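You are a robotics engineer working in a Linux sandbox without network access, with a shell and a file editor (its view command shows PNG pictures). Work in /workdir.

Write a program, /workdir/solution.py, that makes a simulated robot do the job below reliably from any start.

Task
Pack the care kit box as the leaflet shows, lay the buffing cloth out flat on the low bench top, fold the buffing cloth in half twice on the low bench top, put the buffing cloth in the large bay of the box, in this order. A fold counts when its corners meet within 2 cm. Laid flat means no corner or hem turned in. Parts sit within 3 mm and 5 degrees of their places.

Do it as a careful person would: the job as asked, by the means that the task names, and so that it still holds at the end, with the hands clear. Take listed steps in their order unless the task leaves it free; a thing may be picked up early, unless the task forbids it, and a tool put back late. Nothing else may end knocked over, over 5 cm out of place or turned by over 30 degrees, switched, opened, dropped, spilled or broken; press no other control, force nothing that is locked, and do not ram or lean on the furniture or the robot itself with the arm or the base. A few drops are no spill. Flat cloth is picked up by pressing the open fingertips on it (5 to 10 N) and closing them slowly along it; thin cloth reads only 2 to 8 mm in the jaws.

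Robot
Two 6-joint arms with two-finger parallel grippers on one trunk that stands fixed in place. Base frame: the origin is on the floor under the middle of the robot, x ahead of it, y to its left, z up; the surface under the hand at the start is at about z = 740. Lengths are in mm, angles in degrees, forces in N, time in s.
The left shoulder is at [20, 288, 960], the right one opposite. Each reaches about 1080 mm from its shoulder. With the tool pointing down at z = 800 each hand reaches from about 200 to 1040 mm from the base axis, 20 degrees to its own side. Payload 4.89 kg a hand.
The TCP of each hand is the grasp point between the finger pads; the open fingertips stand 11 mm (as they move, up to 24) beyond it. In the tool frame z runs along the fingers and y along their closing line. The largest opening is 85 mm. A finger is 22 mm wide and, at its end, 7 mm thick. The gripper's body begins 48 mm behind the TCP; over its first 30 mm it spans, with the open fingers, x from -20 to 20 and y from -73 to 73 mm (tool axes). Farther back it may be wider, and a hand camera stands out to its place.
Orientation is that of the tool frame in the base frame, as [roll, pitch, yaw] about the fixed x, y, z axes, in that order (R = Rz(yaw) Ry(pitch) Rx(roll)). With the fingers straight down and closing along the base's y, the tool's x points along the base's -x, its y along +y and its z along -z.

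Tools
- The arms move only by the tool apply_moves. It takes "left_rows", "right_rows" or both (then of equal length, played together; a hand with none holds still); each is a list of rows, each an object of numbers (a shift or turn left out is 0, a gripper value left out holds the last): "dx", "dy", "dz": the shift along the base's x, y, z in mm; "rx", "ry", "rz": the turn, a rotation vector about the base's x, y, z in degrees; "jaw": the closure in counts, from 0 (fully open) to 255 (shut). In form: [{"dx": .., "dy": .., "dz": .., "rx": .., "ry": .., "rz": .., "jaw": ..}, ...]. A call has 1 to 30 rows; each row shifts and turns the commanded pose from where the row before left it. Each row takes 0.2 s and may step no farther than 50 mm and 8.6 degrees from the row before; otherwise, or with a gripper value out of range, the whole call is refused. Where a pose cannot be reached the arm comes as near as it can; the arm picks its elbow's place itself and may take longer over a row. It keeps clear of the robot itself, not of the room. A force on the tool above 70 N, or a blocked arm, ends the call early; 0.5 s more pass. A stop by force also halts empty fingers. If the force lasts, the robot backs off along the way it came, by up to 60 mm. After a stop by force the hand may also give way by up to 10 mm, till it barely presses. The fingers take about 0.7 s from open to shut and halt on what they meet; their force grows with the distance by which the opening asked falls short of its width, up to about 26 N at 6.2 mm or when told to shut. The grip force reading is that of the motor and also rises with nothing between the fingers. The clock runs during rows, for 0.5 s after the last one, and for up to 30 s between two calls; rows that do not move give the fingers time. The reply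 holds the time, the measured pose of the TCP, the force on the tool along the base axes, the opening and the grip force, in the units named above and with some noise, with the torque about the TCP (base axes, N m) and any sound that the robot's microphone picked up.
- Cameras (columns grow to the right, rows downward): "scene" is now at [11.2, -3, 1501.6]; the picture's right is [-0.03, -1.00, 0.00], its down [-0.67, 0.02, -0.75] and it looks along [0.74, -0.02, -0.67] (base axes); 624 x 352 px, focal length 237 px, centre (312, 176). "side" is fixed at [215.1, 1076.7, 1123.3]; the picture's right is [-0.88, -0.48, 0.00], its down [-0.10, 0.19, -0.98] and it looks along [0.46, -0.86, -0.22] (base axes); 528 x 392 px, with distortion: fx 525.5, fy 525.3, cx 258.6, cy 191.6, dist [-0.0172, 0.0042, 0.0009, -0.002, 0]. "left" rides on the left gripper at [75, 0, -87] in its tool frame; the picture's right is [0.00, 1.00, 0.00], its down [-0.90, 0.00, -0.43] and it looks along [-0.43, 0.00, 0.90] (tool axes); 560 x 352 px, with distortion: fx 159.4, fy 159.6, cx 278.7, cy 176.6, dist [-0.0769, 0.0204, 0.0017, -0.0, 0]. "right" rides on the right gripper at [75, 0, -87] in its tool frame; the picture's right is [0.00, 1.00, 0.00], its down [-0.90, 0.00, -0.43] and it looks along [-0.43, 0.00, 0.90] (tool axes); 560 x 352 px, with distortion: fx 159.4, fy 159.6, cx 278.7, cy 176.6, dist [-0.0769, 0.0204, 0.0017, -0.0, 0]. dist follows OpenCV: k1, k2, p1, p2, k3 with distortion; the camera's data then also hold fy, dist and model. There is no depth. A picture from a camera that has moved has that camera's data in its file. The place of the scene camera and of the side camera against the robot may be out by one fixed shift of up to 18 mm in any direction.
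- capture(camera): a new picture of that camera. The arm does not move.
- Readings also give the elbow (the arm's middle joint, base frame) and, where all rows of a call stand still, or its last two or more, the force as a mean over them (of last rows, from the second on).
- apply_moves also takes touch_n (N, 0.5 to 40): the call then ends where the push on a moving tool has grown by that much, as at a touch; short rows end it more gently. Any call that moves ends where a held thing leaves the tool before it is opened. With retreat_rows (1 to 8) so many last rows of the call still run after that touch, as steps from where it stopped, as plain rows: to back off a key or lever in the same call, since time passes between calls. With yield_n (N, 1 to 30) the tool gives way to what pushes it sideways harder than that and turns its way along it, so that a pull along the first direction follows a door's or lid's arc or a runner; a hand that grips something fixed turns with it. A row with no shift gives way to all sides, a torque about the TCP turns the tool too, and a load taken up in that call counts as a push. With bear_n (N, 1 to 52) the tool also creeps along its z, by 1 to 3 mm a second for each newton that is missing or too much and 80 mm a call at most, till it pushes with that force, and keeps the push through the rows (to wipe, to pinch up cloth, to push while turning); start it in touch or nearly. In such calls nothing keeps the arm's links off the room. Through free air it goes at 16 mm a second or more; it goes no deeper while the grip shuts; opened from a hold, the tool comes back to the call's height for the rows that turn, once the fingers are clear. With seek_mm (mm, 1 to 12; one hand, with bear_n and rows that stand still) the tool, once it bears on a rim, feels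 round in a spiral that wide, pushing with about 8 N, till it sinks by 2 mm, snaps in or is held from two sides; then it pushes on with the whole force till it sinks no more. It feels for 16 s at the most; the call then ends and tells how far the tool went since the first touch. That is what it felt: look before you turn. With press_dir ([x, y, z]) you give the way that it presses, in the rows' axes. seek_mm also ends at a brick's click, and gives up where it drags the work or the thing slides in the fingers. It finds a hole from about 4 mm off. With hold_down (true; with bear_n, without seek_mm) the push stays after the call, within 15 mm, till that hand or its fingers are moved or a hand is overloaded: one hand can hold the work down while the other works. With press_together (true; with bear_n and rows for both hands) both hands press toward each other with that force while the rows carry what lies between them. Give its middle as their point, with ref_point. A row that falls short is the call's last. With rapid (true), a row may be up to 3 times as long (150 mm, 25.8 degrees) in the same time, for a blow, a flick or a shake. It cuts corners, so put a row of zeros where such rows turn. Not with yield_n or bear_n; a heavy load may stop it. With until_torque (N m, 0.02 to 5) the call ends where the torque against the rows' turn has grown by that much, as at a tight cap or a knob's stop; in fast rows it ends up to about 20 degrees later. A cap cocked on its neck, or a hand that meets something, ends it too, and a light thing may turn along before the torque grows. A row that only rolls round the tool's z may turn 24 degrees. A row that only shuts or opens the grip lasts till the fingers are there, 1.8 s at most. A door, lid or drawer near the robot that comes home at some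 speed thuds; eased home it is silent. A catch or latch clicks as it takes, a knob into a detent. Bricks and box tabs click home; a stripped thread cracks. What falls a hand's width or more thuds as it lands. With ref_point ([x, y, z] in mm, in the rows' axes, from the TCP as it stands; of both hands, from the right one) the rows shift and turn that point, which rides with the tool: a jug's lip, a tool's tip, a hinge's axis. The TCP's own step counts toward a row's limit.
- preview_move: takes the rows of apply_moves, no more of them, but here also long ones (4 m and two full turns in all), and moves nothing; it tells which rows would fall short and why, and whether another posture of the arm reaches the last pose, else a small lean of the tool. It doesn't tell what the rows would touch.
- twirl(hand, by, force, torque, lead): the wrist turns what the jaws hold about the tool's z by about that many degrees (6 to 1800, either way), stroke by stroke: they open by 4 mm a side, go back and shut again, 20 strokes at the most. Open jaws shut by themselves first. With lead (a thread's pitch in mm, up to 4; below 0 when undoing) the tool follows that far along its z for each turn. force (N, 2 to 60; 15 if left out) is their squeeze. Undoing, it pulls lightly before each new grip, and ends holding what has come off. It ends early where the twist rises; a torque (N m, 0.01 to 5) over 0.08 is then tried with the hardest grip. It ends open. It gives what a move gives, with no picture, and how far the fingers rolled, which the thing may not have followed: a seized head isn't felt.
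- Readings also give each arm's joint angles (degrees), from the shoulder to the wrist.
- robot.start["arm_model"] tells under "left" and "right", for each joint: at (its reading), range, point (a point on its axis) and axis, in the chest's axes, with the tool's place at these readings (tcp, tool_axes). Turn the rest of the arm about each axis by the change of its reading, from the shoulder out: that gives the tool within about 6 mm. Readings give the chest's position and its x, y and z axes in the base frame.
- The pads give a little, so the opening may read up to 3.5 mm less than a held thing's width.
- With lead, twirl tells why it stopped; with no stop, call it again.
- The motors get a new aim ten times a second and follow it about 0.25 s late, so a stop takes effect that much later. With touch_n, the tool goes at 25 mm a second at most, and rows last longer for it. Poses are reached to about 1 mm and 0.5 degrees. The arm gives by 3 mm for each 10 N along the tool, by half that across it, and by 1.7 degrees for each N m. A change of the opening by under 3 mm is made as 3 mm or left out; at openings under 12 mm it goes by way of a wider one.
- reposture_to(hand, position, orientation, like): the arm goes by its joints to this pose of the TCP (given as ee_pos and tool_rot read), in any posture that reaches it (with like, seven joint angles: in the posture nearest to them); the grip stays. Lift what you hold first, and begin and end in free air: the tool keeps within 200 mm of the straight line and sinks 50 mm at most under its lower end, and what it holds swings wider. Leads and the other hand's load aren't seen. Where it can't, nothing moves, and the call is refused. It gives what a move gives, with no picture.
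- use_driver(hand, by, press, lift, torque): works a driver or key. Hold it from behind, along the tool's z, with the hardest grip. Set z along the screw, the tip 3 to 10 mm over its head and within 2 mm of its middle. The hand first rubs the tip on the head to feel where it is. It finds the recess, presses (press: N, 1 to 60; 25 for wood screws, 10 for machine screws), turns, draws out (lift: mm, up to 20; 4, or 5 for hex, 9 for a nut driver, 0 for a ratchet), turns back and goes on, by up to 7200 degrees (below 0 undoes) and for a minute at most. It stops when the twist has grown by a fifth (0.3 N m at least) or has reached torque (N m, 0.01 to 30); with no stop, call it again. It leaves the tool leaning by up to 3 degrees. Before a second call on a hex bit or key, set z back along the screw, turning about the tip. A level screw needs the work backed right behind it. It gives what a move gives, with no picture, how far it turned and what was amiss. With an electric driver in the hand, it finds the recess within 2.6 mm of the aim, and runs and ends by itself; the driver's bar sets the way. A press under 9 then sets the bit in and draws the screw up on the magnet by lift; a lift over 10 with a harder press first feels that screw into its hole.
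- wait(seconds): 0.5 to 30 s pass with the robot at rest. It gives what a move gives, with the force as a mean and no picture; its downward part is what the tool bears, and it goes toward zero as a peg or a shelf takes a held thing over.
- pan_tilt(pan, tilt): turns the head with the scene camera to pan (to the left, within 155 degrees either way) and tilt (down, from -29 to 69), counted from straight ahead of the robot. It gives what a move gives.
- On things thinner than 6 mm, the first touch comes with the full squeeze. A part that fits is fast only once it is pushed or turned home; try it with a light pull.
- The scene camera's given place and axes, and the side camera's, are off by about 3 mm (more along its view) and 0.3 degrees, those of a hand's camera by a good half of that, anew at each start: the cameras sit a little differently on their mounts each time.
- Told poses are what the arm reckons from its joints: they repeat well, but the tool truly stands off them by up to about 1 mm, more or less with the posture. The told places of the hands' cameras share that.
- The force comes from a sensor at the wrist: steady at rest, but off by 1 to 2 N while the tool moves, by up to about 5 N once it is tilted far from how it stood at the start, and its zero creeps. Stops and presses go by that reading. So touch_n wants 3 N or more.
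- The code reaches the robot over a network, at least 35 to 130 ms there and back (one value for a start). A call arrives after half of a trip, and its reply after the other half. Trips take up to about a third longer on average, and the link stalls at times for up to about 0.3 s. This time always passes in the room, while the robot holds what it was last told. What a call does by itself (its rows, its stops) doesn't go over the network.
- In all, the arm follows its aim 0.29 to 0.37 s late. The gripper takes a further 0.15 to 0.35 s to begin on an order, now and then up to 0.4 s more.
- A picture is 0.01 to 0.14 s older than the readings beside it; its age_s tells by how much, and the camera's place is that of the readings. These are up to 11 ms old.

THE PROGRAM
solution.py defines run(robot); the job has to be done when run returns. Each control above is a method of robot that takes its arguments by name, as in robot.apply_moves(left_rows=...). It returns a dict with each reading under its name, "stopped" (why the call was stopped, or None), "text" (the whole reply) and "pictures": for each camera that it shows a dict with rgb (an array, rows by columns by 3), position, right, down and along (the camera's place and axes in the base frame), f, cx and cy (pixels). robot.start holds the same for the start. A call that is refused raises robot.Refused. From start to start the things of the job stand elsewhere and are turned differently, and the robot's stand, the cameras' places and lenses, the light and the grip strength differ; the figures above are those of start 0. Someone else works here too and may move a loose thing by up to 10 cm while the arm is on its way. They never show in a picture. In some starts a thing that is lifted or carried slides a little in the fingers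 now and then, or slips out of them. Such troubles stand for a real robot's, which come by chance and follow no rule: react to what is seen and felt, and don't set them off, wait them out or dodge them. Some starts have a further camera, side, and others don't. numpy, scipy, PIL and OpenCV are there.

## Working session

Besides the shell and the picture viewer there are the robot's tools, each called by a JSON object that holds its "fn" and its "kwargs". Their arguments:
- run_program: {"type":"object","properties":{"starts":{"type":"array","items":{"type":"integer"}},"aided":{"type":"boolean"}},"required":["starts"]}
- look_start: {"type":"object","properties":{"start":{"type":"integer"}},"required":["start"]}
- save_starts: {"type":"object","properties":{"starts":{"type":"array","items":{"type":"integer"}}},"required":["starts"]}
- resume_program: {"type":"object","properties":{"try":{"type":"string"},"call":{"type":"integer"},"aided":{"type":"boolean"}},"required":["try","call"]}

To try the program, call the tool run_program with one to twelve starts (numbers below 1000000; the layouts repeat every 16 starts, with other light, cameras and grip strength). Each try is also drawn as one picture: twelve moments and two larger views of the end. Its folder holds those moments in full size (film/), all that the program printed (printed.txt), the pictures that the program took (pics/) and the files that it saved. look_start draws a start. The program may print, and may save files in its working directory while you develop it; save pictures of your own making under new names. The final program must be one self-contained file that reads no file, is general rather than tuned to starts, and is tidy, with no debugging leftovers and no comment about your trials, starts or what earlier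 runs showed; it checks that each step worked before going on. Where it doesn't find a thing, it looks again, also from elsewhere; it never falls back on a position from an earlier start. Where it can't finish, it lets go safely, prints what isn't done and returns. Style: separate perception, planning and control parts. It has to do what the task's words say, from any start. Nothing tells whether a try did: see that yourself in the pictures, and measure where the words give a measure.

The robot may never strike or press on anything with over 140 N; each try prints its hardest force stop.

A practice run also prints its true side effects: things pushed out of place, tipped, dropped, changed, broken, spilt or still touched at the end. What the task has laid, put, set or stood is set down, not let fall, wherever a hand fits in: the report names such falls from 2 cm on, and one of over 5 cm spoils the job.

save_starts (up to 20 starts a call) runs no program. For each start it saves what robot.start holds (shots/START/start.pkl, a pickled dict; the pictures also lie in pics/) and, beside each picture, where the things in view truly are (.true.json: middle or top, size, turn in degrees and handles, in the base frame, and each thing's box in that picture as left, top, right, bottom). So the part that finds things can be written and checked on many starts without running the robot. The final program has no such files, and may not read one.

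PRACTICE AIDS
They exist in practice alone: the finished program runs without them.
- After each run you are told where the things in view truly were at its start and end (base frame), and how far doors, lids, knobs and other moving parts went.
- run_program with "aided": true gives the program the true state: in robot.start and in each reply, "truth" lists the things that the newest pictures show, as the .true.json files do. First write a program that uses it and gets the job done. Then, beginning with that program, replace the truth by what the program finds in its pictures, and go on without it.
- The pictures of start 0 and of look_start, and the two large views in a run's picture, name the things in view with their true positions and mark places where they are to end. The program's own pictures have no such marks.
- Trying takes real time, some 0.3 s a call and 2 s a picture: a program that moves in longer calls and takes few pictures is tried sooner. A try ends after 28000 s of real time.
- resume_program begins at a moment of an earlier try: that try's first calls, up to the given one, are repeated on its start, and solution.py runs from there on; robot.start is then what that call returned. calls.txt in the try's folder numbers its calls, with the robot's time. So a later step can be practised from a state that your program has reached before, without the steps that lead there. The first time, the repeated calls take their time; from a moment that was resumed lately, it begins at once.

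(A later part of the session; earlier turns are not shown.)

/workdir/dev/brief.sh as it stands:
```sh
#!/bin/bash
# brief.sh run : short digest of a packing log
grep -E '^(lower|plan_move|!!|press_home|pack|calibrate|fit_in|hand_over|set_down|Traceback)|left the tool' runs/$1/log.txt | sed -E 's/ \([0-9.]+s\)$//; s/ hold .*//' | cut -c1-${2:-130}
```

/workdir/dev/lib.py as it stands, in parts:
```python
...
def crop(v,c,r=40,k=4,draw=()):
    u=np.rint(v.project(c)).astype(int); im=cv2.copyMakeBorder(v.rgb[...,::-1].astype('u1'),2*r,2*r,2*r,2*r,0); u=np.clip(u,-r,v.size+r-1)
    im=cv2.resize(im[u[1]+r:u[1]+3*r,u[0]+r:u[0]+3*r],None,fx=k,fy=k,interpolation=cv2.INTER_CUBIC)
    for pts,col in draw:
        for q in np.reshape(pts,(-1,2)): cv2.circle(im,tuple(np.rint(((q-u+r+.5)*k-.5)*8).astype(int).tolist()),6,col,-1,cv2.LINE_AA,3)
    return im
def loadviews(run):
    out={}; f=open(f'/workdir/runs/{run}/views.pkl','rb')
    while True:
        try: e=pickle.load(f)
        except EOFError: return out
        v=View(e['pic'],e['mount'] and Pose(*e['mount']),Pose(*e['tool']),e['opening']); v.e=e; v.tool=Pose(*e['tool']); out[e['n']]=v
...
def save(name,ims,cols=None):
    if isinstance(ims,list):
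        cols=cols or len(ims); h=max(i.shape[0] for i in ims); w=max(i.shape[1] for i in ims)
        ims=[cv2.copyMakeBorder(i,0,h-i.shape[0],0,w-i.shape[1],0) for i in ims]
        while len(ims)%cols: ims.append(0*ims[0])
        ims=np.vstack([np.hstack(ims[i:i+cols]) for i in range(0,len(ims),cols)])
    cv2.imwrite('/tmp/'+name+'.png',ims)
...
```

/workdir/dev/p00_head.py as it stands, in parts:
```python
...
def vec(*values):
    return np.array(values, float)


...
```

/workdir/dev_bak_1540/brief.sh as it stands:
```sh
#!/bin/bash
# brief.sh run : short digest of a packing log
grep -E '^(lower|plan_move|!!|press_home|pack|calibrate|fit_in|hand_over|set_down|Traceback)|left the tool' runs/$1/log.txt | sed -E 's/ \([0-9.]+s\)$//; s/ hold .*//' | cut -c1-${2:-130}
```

```bash
cd /workdir; dev/brief.sh 031_start5 170 | tail -32; dev/brief.sh 031_start1 170; grep -E 'refit_part' runs/031_start1/log.txt | cut -c1-200 | head -30
```

```text
press_home divider True [703.7 90.0 758.8] yaw 90.40 tilt 0.0 TRUE [704 90 759] y-90 t0
pack divider DONE t=241
plan_move rack fit tool [750.1 -485.8 790.8] z[-0.00 0.00 -1.00] x[-0.00 1.00 0.00] open 72
lower rack True off [-0.67 -0.03 1.61]
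fit_in True
press_home rack True [672.7 90.3 763.8] yaw 90.42 tilt 0.0 TRUE [673 90 764] y90 t0
pack rack DONE t=286
plan_move bottle fit tool [827.0 -424.2 811.8] z[0.01 -0.00 -1.00] x[-1.00 0.00 -0.01] open 56
lower bottle True off [0.63 -0.34 0.47]
fit_in True
press_home bottle True [673.1 21.2 812.8] yaw 90.35 tilt 0.0 TRUE [674 23 813] y24 t0
pack bottle DONE t=322
plan_move tin set tool [951.5 -355.3 792.2] z[0.07 -0.22 -0.97] x[-0.33 -0.93 0.18] open 60
   . 193 348.4 r[912.6 -318.2 852.0] o0.0/20 F[-0.1 -1.3 0.7] T[0.20 0.01 0.02]  stopped in row 4 (right hand): the held thing left the tool; the commanded pose is now th
!! set_down FAILED a hand was stopped on its way
plan_move tin set tool [949.7 -317.4 768.1] z[0.04 -0.37 -0.93] x[-0.11 0.92 -0.37] open 60
!! set_down FAILED the right hand did not get to its place
set_down 
plan_move tin fit tool [689.8 -109.1 788.2] z[0.03 0.01 -1.00] x[-1.00 0.00 -0.03] open 60
lower tin False off [-2.64 -1.15 13.55]
lower tin False off [-3.51 -0.70 13.29]
lower tin False off [-0.10 1.74 13.40]
fit_in False
set_down 
!! locate FAILED the tin wasn't found
!! locate FAILED the tin wasn't found
!! locate FAILED the tin wasn't found
!! locate FAILED the tin wasn't found
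!! locate FAILED the tin wasn't found
!! locate FAILED the tin wasn't found
!! locate FAILED the tin wasn't found
!! pack FAILED the tin is not in its place (the tin wasn't found)
calibrate left True [0.2 2.2 0.3][-0.28 -0.12 -0.31] front 611.25
calibrate right True [-1.1 1.5 -0.0][-0.08 0.10 0.04] front 611.25
refit_part rack [37, 39, 41, 43, 45] sup 0.47/136 [742.3 -508.7 766.6] yaw 87.88 tilt 0.4 col 1.01 TRUE [740 -544 767] y-92 t0 (3.2s)
refit_part bottle [37, 39, 41, 43, 45] sup 0.87/127 [837.8 -602.4 794.8] yaw 0.00 tilt 0.6 col 1.13 TRUE [837 -602 794] y-126 t0 (1.3s)
refit_part tin [37, 39, 41, 43, 45] sup 0.67/146 [864.1 -399.7 758.6] yaw -86.72 tilt 90.0 col 0.89 TRUE [863 -399 759] y3 t90 (2.1s)
refit_part divider [37, 39, 41, 43, 45] sup 0.80/179 NO [645.0 -473.6 765.2] yaw 86.84 tilt 25.8 TRUE [647 -458 762] y-92 t0 (1.0s)
refit_part applicator [37, 39, 41, 43, 45] sup 0.42/23 [909.1 -589.2 769.2] yaw -158.90 tilt 24.7 col 1.77 TRUE [909 -591 776] y-44 t0 (1.0s)
refit_part cork [37, 39, 41, 43, 45] sup 0.85/160 [991.5 -432.4 753.1] yaw 5.03 tilt 88.7 col 1.61 TRUE [990 -432 753] y94 t90 (1.5s)
refit_part divider [37, 39, 41, 43, 45, 47, 49, 51, 53, 55] sup 0.13/16 NO [645.3 -461.4 765.6] yaw 86.96 tilt 25.3 TRUE [647 -458 762] y-92 t0 (3.6s)
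```

```bash
cd /workdir; cat > /tmp/v.py <<'E'
exec(open('/workdir/dev/lib.py').read())
V=loadviews('031_start1'); t=V[39].e['truth']['box divider']; print(t); print(V[39].e['truth']['care kit job board'])
ims=[crop(V[n],vec(680,-480,760),90,2) for n in (37,39,41,45)]
V=loadviews('031_start5'); print([n for n in V if 190<n<300])
for n in (237,239,292,294): t=V[n].e['truth']['beeswax tin']; print(t['centre'],t['tilt'],t['yaw']); ims.append(crop(V[n],vec(*t['centre']),45,4))
for n in [n for n in V if 240<n<262][:4]: t=V[n].e['truth']['beeswax tin']; print(n,t['centre'],t['tilt']); ims.append(crop(V[n],vec(*t['centre']),90,2))
save('out',ims,4)
E
python3 /tmp/v.py; cat dev/p12_find.py dev/p14_fit.py
```

```text
{'name': 'box divider', 'centre': [647.0, -458.0, 762.0], 'size': [197.0, 8.0, 26.0], 'yaw': -92.0, 'tilt': 0, 'foot_top_z': [749.0, 775.0]}
{'name': 'care kit job board', 'centre': [795.0, -546.0, 750.0], 'size': [220.0, 310.0, 20.0], 'yaw': -92.0, 'tilt': 0, 'foot_top_z': [740.0, 760.0]}
[198, 200, 202, 204, 206, 208, 210, 213, 217, 226, 235, 237, 239, 242, 248, 249, 251, 253, 259, 261, 263, 265, 272, 274, 282, 290, 292, 294, 296, 298]
[691.0, -109.0, 760.0] 0 169.0
[691.0, -109.0, 760.0] 0 169.0
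[690.0, -110.0, 760.0] 0 167.0
[690.0, -110.0, 760.0] 0 167.0
242 [691.0, -109.0, 760.0] 0
248 [664.0, 71.0, 827.0] 1
249 [664.0, 71.0, 827.0] 1
251 [663.0, 71.0, 810.0] 1


# ======================================================================================
# Perception: finding a rigid thing by its colours
# ======================================================================================
PALETTE = {     # tone (see View.tones) and its spread
    "amber": ((-0.65, 0.33, -0.64), (0.3, 0.1, 0.14)),
    "green": ((-0.85, -0.25, -0.3), (0.35, 0.2, 0.2)),
    "white": ((-0.1, -0.03, 0.0), (0.3, 0.04, 0.06)),
    "black": ((-1.4, -0.02, 0.05), (0.35, 0.06, 0.08)),
    "yellow": ((-0.3, 0.02, -0.3), (0.35, 0.05, 0.16)),
    "metal": ((-0.45, -0.02, 0.04), (0.35, 0.04, 0.04)),
    "lid": ((-0.15, -0.06, 0.07), (0.25, 0.02, 0.03)),
    "beech": ((-0.5, 0.34, -0.26), (0.3, 0.06, 0.05)),
    "tan": ((-0.3, 0.16, -0.24), (0.3, 0.07, 0.06)),
    "red": ((-0.92, 0.65, -0.1), (0.3, 0.08, 0.06)),
    "cherry": ((-0.3, 0.25, -0.21), (0.3, 0.06, 0.04)),
    "walnut": ((-0.65, 0.2, -0.1), (0.35, 0.05, 0.04)),
    "well": ((-1.3, 0.19, -0.07), (0.45, 0.08, 0.06)),
}


def likeness(view, colour):
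    """For each pixel, how much likelier its tone is for this colour than for the picture at large (logarithm)."""
    if "commonness" not in view.cache:
        cell, low = vec(0.15, 0.025, 0.025), vec(-2.6, -1.0, -1.2)
        index = np.clip(((view.tones - low) / cell).astype(int), 0, (22, 79, 63))
        counts = np.zeros((23, 80, 64))
        np.add.at(counts, tuple(index[view.clear].T), 1 / view.clear.sum() / cell.prod())
        view.cache["commonness"] = ndimage.gaussian_filter(counts, 1.0)[tuple(np.moveaxis(index, -1, 0))] + 0.15
    if colour not in view.cache:
        tone, spread = map(np.array, PALETTE[colour])
        density = (1 + (((view.tones - tone) / spread) ** 2).sum(axis=-1) / 8) ** -5.5 / (14 * spread.prod())
        ratio = np.log(0.15 + np.minimum(density / view.cache["commonness"], 12))
        view.cache[colour] = np.where(view.clear, ratio, 0).astype(np.float32)
    return view.cache[colour]


def colour_scores(shape, views, positions, rotations, samples):
    """How well the views bear out each of these poses."""
    picked = np.random.default_rng(0).permutation(len(shape.skin))[:samples]
    points = positions[:, None] + shape.skin[picked] @ rotations.transpose(0, 2, 1)
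    normals = shape.normals[picked] @ rotations.transpose(0, 2, 1)
    scores = np.zeros(len(positions))
    for view in views:
        sight = view.camera.p - points
        facing = np.maximum((sight * normals).sum(axis=-1) / np.linalg.norm(sight, axis=-1), 0)
        pixels = view.project(points)
        for colour in set(shape.colours[picked]):
            of_it = shape.colours[picked] == colour
            scores += (facing[:, of_it] * view.lookup(likeness(view, colour), pixels[:, of_it])).sum(axis=1)
    return scores / len(picked)


def lowest_z(shape, positions, rotations):
    """The height of the lowest point, for one pose or many."""
    up = np.abs(rotations[..., 2, :])
    if isinstance(shape, Slab):
        return positions[..., 2] - up @ shape.half
    return positions[..., 2] - up[..., 2] * shape.height / 2 - np.hypot(up[..., 0], up[..., 1]) * shape.radius


def resting_ways(shape):
    """Rotations in which a thing may rest, roughly."""
    if isinstance(shape, Turned):
        return np.array([np.eye(3), turn(180 * X)] + [turn(yaw * Z) @ turn(90 * X) for yaw in range(0, 360, 24)])
    return np.array([turn(yaw * Z) @ turn(roll * X) for roll in (0, 90) for yaw in range(0, 360 if shape.wells else 180, 6)])


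def likely_spots(shape, views, region, count):
    """The spots on the bench, within region, near which the views agree on all of the thing's colours."""
    grid, total = bench_grid(region, 5), 0
    for colour, share in zip(*np.unique(shape.colours, return_counts=True)):
        levels = []
        for height in np.arange(8, shape.height + 18, 9):
            pixels = [view.project(grid + height * Z) for view in views]
            levels.append(sum(view.lookup(likeness(view, colour), p) for view, p in zip(views, pixels)))
        near = ndimage.maximum_filter(np.max(levels, axis=0), max(round(min(shape.size[0], shape.height) / 8), 1))
        total = total + math.sqrt(share) * ndimage.gaussian_filter(near, 1.0)
    return grid.reshape(-1, 3)[np.argsort(-total, axis=None)[:count]]


def climb(shape, views, positions, rotations, judge):
    """Improves each pose by random trials in ever smaller steps."""
    random, trials, count = np.random.default_rng(1), 40, len(positions)
    lever = np.maximum(np.roll(shape.size, 1), np.roll(shape.size, 2)) / 2
    for step in (5, 4, 3, 2.2, 1.6, 1.1, 0.8, 0.5):
        change = random.normal(size=(count, trials, 6)) * step * (random.random((count, trials, 6)) < 0.6)
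        change[:, 0] = 0
        turns = Rotation.from_rotvec((change[..., 3:] / lever).reshape(-1, 3)).as_matrix().reshape(count, trials, 3, 3)
        moved, turned = positions[:, None] + change[..., :3], rotations[:, None] @ turns
        scores = judge(moved.reshape(-1, 3), turned.reshape(-1, 3, 3), 300).reshape(count, trials)
        best = np.arange(count), scores.argmax(axis=1)
        positions, rotations = moved[best], turned[best]
    return positions, rotations


def search(shape, views, region, others=()):
    """The poses of a thing within region that fit the views' colours best and keep out of the others (shape, pose)."""
    def judge(positions, rotations, samples):
        gap = lowest_z(shape, positions, rotations) - BENCH_Z
        penalty = 0.02 * (np.maximum(-2 - gap, 0) + np.maximum(gap - 16, 0))
        for other, pose in others:
            penalty += 0.05 * np.maximum(shape.size.min() / 3 - other.distance(pose.to_local(positions)), 0)
        return colour_scores(shape, views, positions, rotations, samples) - len(views) * penalty

    spots, ways = likely_spots(shape, views, region, 300), resting_ways(shape)
    rest = 6 - lowest_z(shape, np.zeros(3), ways)
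    positions = (spots[:, None] + rest[:, None] * Z).reshape(-1, 3)
    rotations = np.tile(ways, (len(spots), 1, 1))
    scores = np.concatenate([judge(positions[i:i + 3000], rotations[i:i + 3000], 70) for i in range(0, len(positions), 3000)])
    leaders = []
    for _ in range(10):
        leaders.append(scores.argmax())
        alike = np.einsum("kij,ij->k", rotations, rotations[leaders[-1]]) > 2.5
        scores[alike & (np.linalg.norm(positions - positions[leaders[-1]], axis=1) < 15)] = -np.inf
    positions, rotations = climb(shape, views, positions[leaders], rotations[leaders], judge)
    scores = judge(positions, rotations, 1500)
    return [Pose(positions[i], rotations[i]) for i in np.argsort(-scores)[:3] if scores[i] > scores.max() - 0.25 * abs(scores.max())]


def unhidden(view, points, solids):
    """Which points none of the solids (shape, pose) hides from the camera. The points lie on the first of them."""
    sight = view.camera.p - points
    sight /= np.linalg.norm(sight, axis=-1, keepdims=True)
    along = points[:, None] + sight[:, None] * np.r_[1.5, 3, np.arange(6, 130, 5)][:, None]
    free = np.ones(len(points), bool)
    for number, (shape, pose) in enumerate(solids):
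        free &= shape.distance(pose.to_local(along)).min(axis=1) > (2.0 if number else -0.25)
    return free


def colour_match(shape, views, pose, others=(), unseen=-2.0):
    """The mean likeness of the surface that the views show: over 0 where the thing is there, down to -1.9."""
    picked = np.random.default_rng(0).permutation(len(shape.skin))[:800]
    points, normals, colours = pose.to_world(shape.skin[picked]), shape.normals[picked] @ pose.R.T, shape.colours[picked]
    total, shown = 0.0, 0.0
    for view in views:
        sight = view.camera.p - points
        facing = np.maximum((sight * normals).sum(axis=1) / np.linalg.norm(sight, axis=1), 0)
        facing *= view.sees(points) & unhidden(view, points, [(shape, pose), *others])
        shown += facing.sum()
        for colour in set(colours):
            total += facing[colours == colour] @ view.lookup(likeness(view, colour), view.project(points[colours == colour]))
    return float(total / shown) if shown > 0.06 * len(picked) else unseen


def find_dark_rectangle(views, size, z, region):
    """The level pose of a rectangle of this size, at height z within region, that is darker inside than outside."""
    step, (low, high) = 2.0, np.array(region, float)
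    middle, radius = (low + high) / 2, norm(high - low) / 2 + norm(size) / 2
    grid = bench_grid((middle - radius, middle + radius), step, z)
    slopes, counts = np.zeros((2, *grid.shape[:2]), np.float32), 1e-3
    for view in views:
        seen = ndimage.binary_erosion(view.sees(grid), iterations=3)
        light = ndimage.gaussian_filter(view.sample(view.tones[..., 0] + view.tones[..., 2], view.project(grid)), 0.8)
        slopes += np.tanh(np.array(np.gradient(light)) / 0.06) * seen
        counts = counts + seen
    slopes /= counts
    best, centre, cells = (-np.inf, None), (np.array(grid.shape[:2]) - 1) / 2, np.rint(vec(*size) / step).astype(int)
    for yaw in np.arange(0, 180, 1.5):
        R = turn(yaw * Z)
        warp, sides = cv2.getRotationMatrix2D(tuple(centre), -yaw, 1), []
        for axis in (0, 1):
            slope = cv2.warpAffine(np.tensordot(R[:2, axis], slopes, 1).astype(np.float32), warp, grid.shape[:2])
            line = ndimage.uniform_filter1d(slope, cells[1 - axis], axis=1 - axis)
            sides += [sign * np.roll(line, -sign * (cells[axis] // 2), axis) for sign in (1, -1)]
        score = np.sqrt(np.clip(sides, 0, None) + 0.02).sum(axis=0)
        for cell in np.argwhere(score >= max(score.max(), best[0])):
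            p = at_height(middle + R[:2, :2] @ (cell - centre) * step, z)
            if (p[:2] > low).all() and (p[:2] < high).all():
                best = (score.max(), Pose(p, R))
    return best[1]


def slot_darkness(views, box):
    """How much darker than the rim beside them the box's slots are, if it lies this way round."""
    points = box.to_world([[(side * (BOX.bay[0] / 2 + 1.5), SLOTS_Y + along, BOX.half[2]) for along in (-11, -2, 2, 11)] for side in (1, -1)])
    drops = [light @ (1, -1, -1, 1) for view in views
             for light, seen in zip(view.sample(view.tones[..., 0], view.project(points)), view.sees(points)) if seen.all()]
    return float(np.mean(drops)) / 2 if drops else 0.0


def benchness(view):
    """For each pixel: 1 where it has the bench top's colour, falling to 0 where it hasn't."""
    light, red, blue = np.moveaxis(view.tones, -1, 0)
    return np.exp(-(np.minimum(light + 0.15, 0) / 0.45) ** 2 - (red / 0.16) ** 2 - (blue / 0.2) ** 2).astype(np.float32)


def find_front_edge(views):
    """The x of the bench's front edge, from views that look down on it from over the bench; None if they don't show it."""
    eye = np.mean([view.camera.p for view in views], axis=0)
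    grid, rises, counts = bench_grid(((400, eye[1] - 220), (eye[0], eye[1] + 120)), 0.5)[:, ::16], 0, 0
    for view in views:
        seen = ndimage.binary_erosion(view.sees(grid), np.ones((25, 1)))
        rises = rises + (seen * ndimage.gaussian_filter1d(view.sample(benchness(view), view.project(grid)), 6, axis=0, order=1)).sum(axis=1)
        counts = counts + seen.sum(axis=1)
    steps = 15 * rises / (counts + 10)
    return float(grid[steps.argmax(), 0, 0]) if steps.max() > 0.5 else None


# ======================================================================================
# Perception: fitting a rigid thing's edges to the pictures
# ======================================================================================
@dataclass
class Fit:
    pose: Pose
    support: float      # share of the edges in view that the pictures bear out
    count: int          # pieces of edge that they bear out


def edge_offsets(view, pixels, normals, reach):
    """For pieces of edge: how far along its normal the picture's edge lies (pixels), and how strong that is."""
    steps = np.arange(-reach - 3, reach + 3.1, 0.5)
    lines = pixels[:, :, None] + steps[:, None] * normals[:, None, None]
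    profile = view.sample(view.rgb, lines.reshape(-1, len(steps), 2)).reshape(*lines.shape[:3], 3).mean(axis=1)
    slope = ndimage.gaussian_filter1d(profile, 1.2, axis=1, order=1) * 2
    grey = slope.mean(axis=-1)
    strength = np.sqrt(grey ** 2 + 2 * ((slope - grey[..., None]) ** 2).sum(axis=-1))
    left, middle, right = strength[:, :-2], strength[:, 1:-1], strength[:, 2:]
    peaks = (middle > left) & (middle >= right) & (np.abs(steps[1:-1]) <= reach)
    merit = np.where(peaks, np.sqrt(middle) * np.exp(-(steps[1:-1] / reach) ** 2), 0)
    best = np.arange(len(pixels)), merit.argmax(axis=1)
    between = 0.5 * (left[best] - right[best]) / np.minimum(left[best] - 2 * middle[best] + right[best], -1e-6)
    return steps[1:-1][best[1]] + 0.5 * np.clip(between, -1, 1), np.where(merit[best] > 0, middle[best], 0)


def edge_equations(view, shape, pose, others, reach):
    """Offsets of the thing's edges in a view, their weights, and how they change with a small shift and turn of it."""
    pieces = pose.to_world(shape.edges(pose.to_local(view.camera.p)))
    pieces = pieces[view.sees(pieces).all(axis=1)]
    pieces = pieces[unhidden(view, pieces[:, 1], [(shape, pose), *others])]
    pixels = view.project(pieces)
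    along = pixels[:, 2] - pixels[:, 0]
    length = np.linalg.norm(along, axis=1)
    usable = (length > 1.0) & ((pixels[:, 1] > 4) & (pixels[:, 1] < view.size - 5)).all(axis=1)
    if not usable.any():
        return np.zeros(0), np.zeros(0), np.zeros((0, 2, 3))
    points, pixels, normals = pieces[usable, 1], pixels[usable], (along[usable] / length[usable, None])[:, ::-1] * (1, -1)
    offsets, strength = edge_offsets(view, pixels, normals, reach)
    rate = ((view.project(points[:, None] + 0.1 * np.eye(3)) - pixels[:, 1:2]) * normals[:, None]).sum(axis=-1) / 0.1
    return offsets, strength ** 2 / (strength ** 2 + 16), np.stack([rate, np.radians(np.cross(points - pose.p, rate))], axis=1)


def fit_edges(shape, views, guess, slack, others=(), axes=np.eye(3), start=np.zeros(6)):
    """Moves a guessed pose till the thing's edges lie on those in the views.
    Slack tells how far off the guess may be, in mm along and degrees about the axes."""
    change, prior = np.array(start, float), vec(*slack) ** -2.0
    changed = lambda: Pose(guess.p + axes @ change[:3], turn(axes @ change[3:]) @ guess.R)
    for reach in (4, 3, 2.5, 2, 1.5, 1.5, 1.5):
        offsets, weights, rates = map(np.concatenate, zip(*(edge_equations(v, shape, changed(), others, reach) for v in views)))
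        rates, step = (rates @ axes).reshape(-1, 6), np.zeros(6)
        for _ in range(4):
            weighted = rates.T * weights / (1 + ((offsets - rates @ step) / (0.3 * reach)) ** 2) ** 2 / 0.5 ** 2
            step = np.linalg.solve(weighted @ rates + np.diag(prior), weighted @ offsets - prior * change)
        change += step
    borne = (np.abs(offsets) < 0.7) & (weights > 0.4)
    return Fit(changed(), float(borne.sum() / max(len(borne), 1)), int(borne.sum()))


def best_fit(shape, views, guess, slack, others=(), axes=np.eye(3)):
    """The best of the edge fits that begin at the guess and all round it."""
    starts = [np.zeros(6)] + [sign * slack[i] * np.eye(6)[i] for i in range(6) if slack[i] >= 3 for sign in (1, -1)]
    return max((fit_edges(shape, views, guess, slack, others, axes, start) for start in starts), key=lambda fit: fit.count * fit.support)


def fit_mount(views, guess):
    """How a hand's camera sits against its told place, from several views of the empty box; None if they don't show it."""
    rim = BOX.pieces[BOX.pieces[:, 1, 2] > 0, 1]
    sightings = []
    for view in views:
        fit = best_fit(BOX, [view], guess, (5, 5, 4, 0.5, 0.5, 2))
        points = rim[view.sees(fit.pose.to_world(rim))]
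        if fit.support > 0.7 and fit.count > 80:
            sightings.append((view, points, view.project(fit.pose.to_world(points))))
    if len(sightings) < 3:
        return None

    def errors(change):
        box = Pose(guess.p + at_height(change[6:8], 0), turn(change[8] * Z) @ guess.R)
        for view, _, _ in sightings:
            view.remount(Pose(change[:3], turn(change[3:6])))
        misses = [(view.project(box.to_world(points)) - pixels).ravel() for view, points, pixels in sightings]
        return np.concatenate(misses + [change[:6] / (2, 2, 3, 0.3, 0.3, 0.3)])

    change = optimize.least_squares(errors, np.zeros(9), loss="soft_l1").x
    return Pose(change[:3], turn(change[3:6])) if np.median(np.abs(errors(change))) < 0.5 else None
```

View /tmp/out.png

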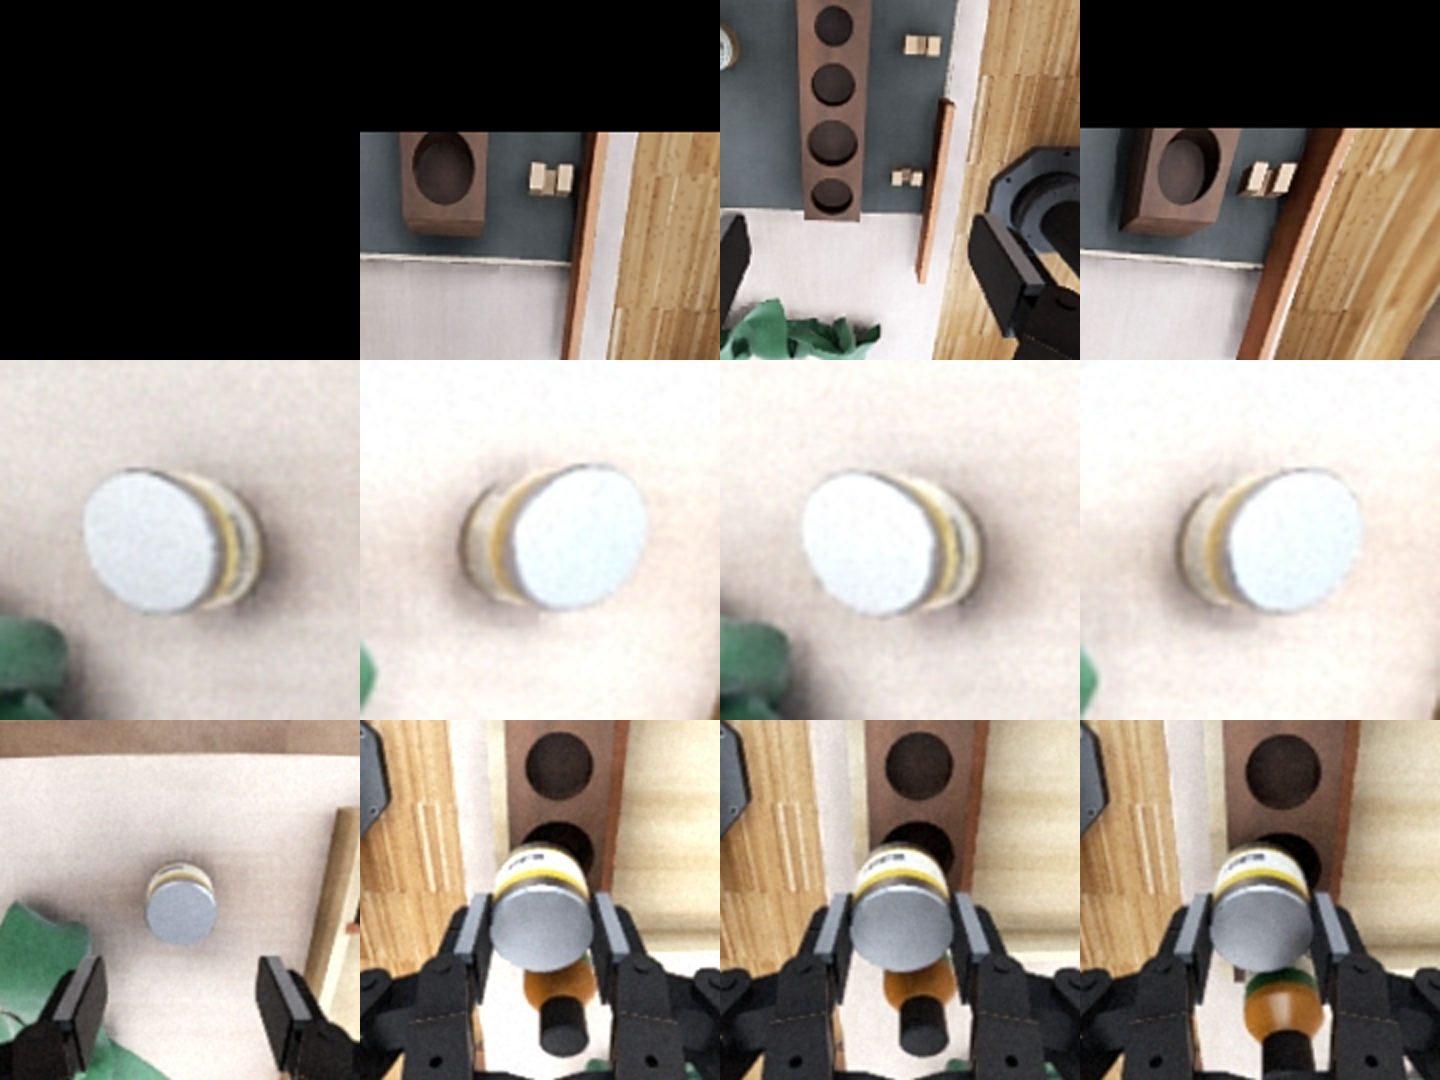

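```bash
cd /workdir; wc -l dev/p*.py
```

```text
   110 dev/p00_head.py
   161 dev/p05_shapes.py
    90 dev/p10_view.py
   199 dev/p12_find.py
    88 dev/p14_fit.py
   161 dev/p16_cloth.py
   134 dev/p20_scene.py
    51 dev/p30_kin.py
   247 dev/p32_plan.py
   163 dev/p34_cloth_plan.py
   138 dev/p40_ctl.py
   105 dev/p42_eyes.py
   233 dev/p44_pack.py
   343 dev/p46_cloth.py
    33 dev/p90_run.py
  2256 total
```

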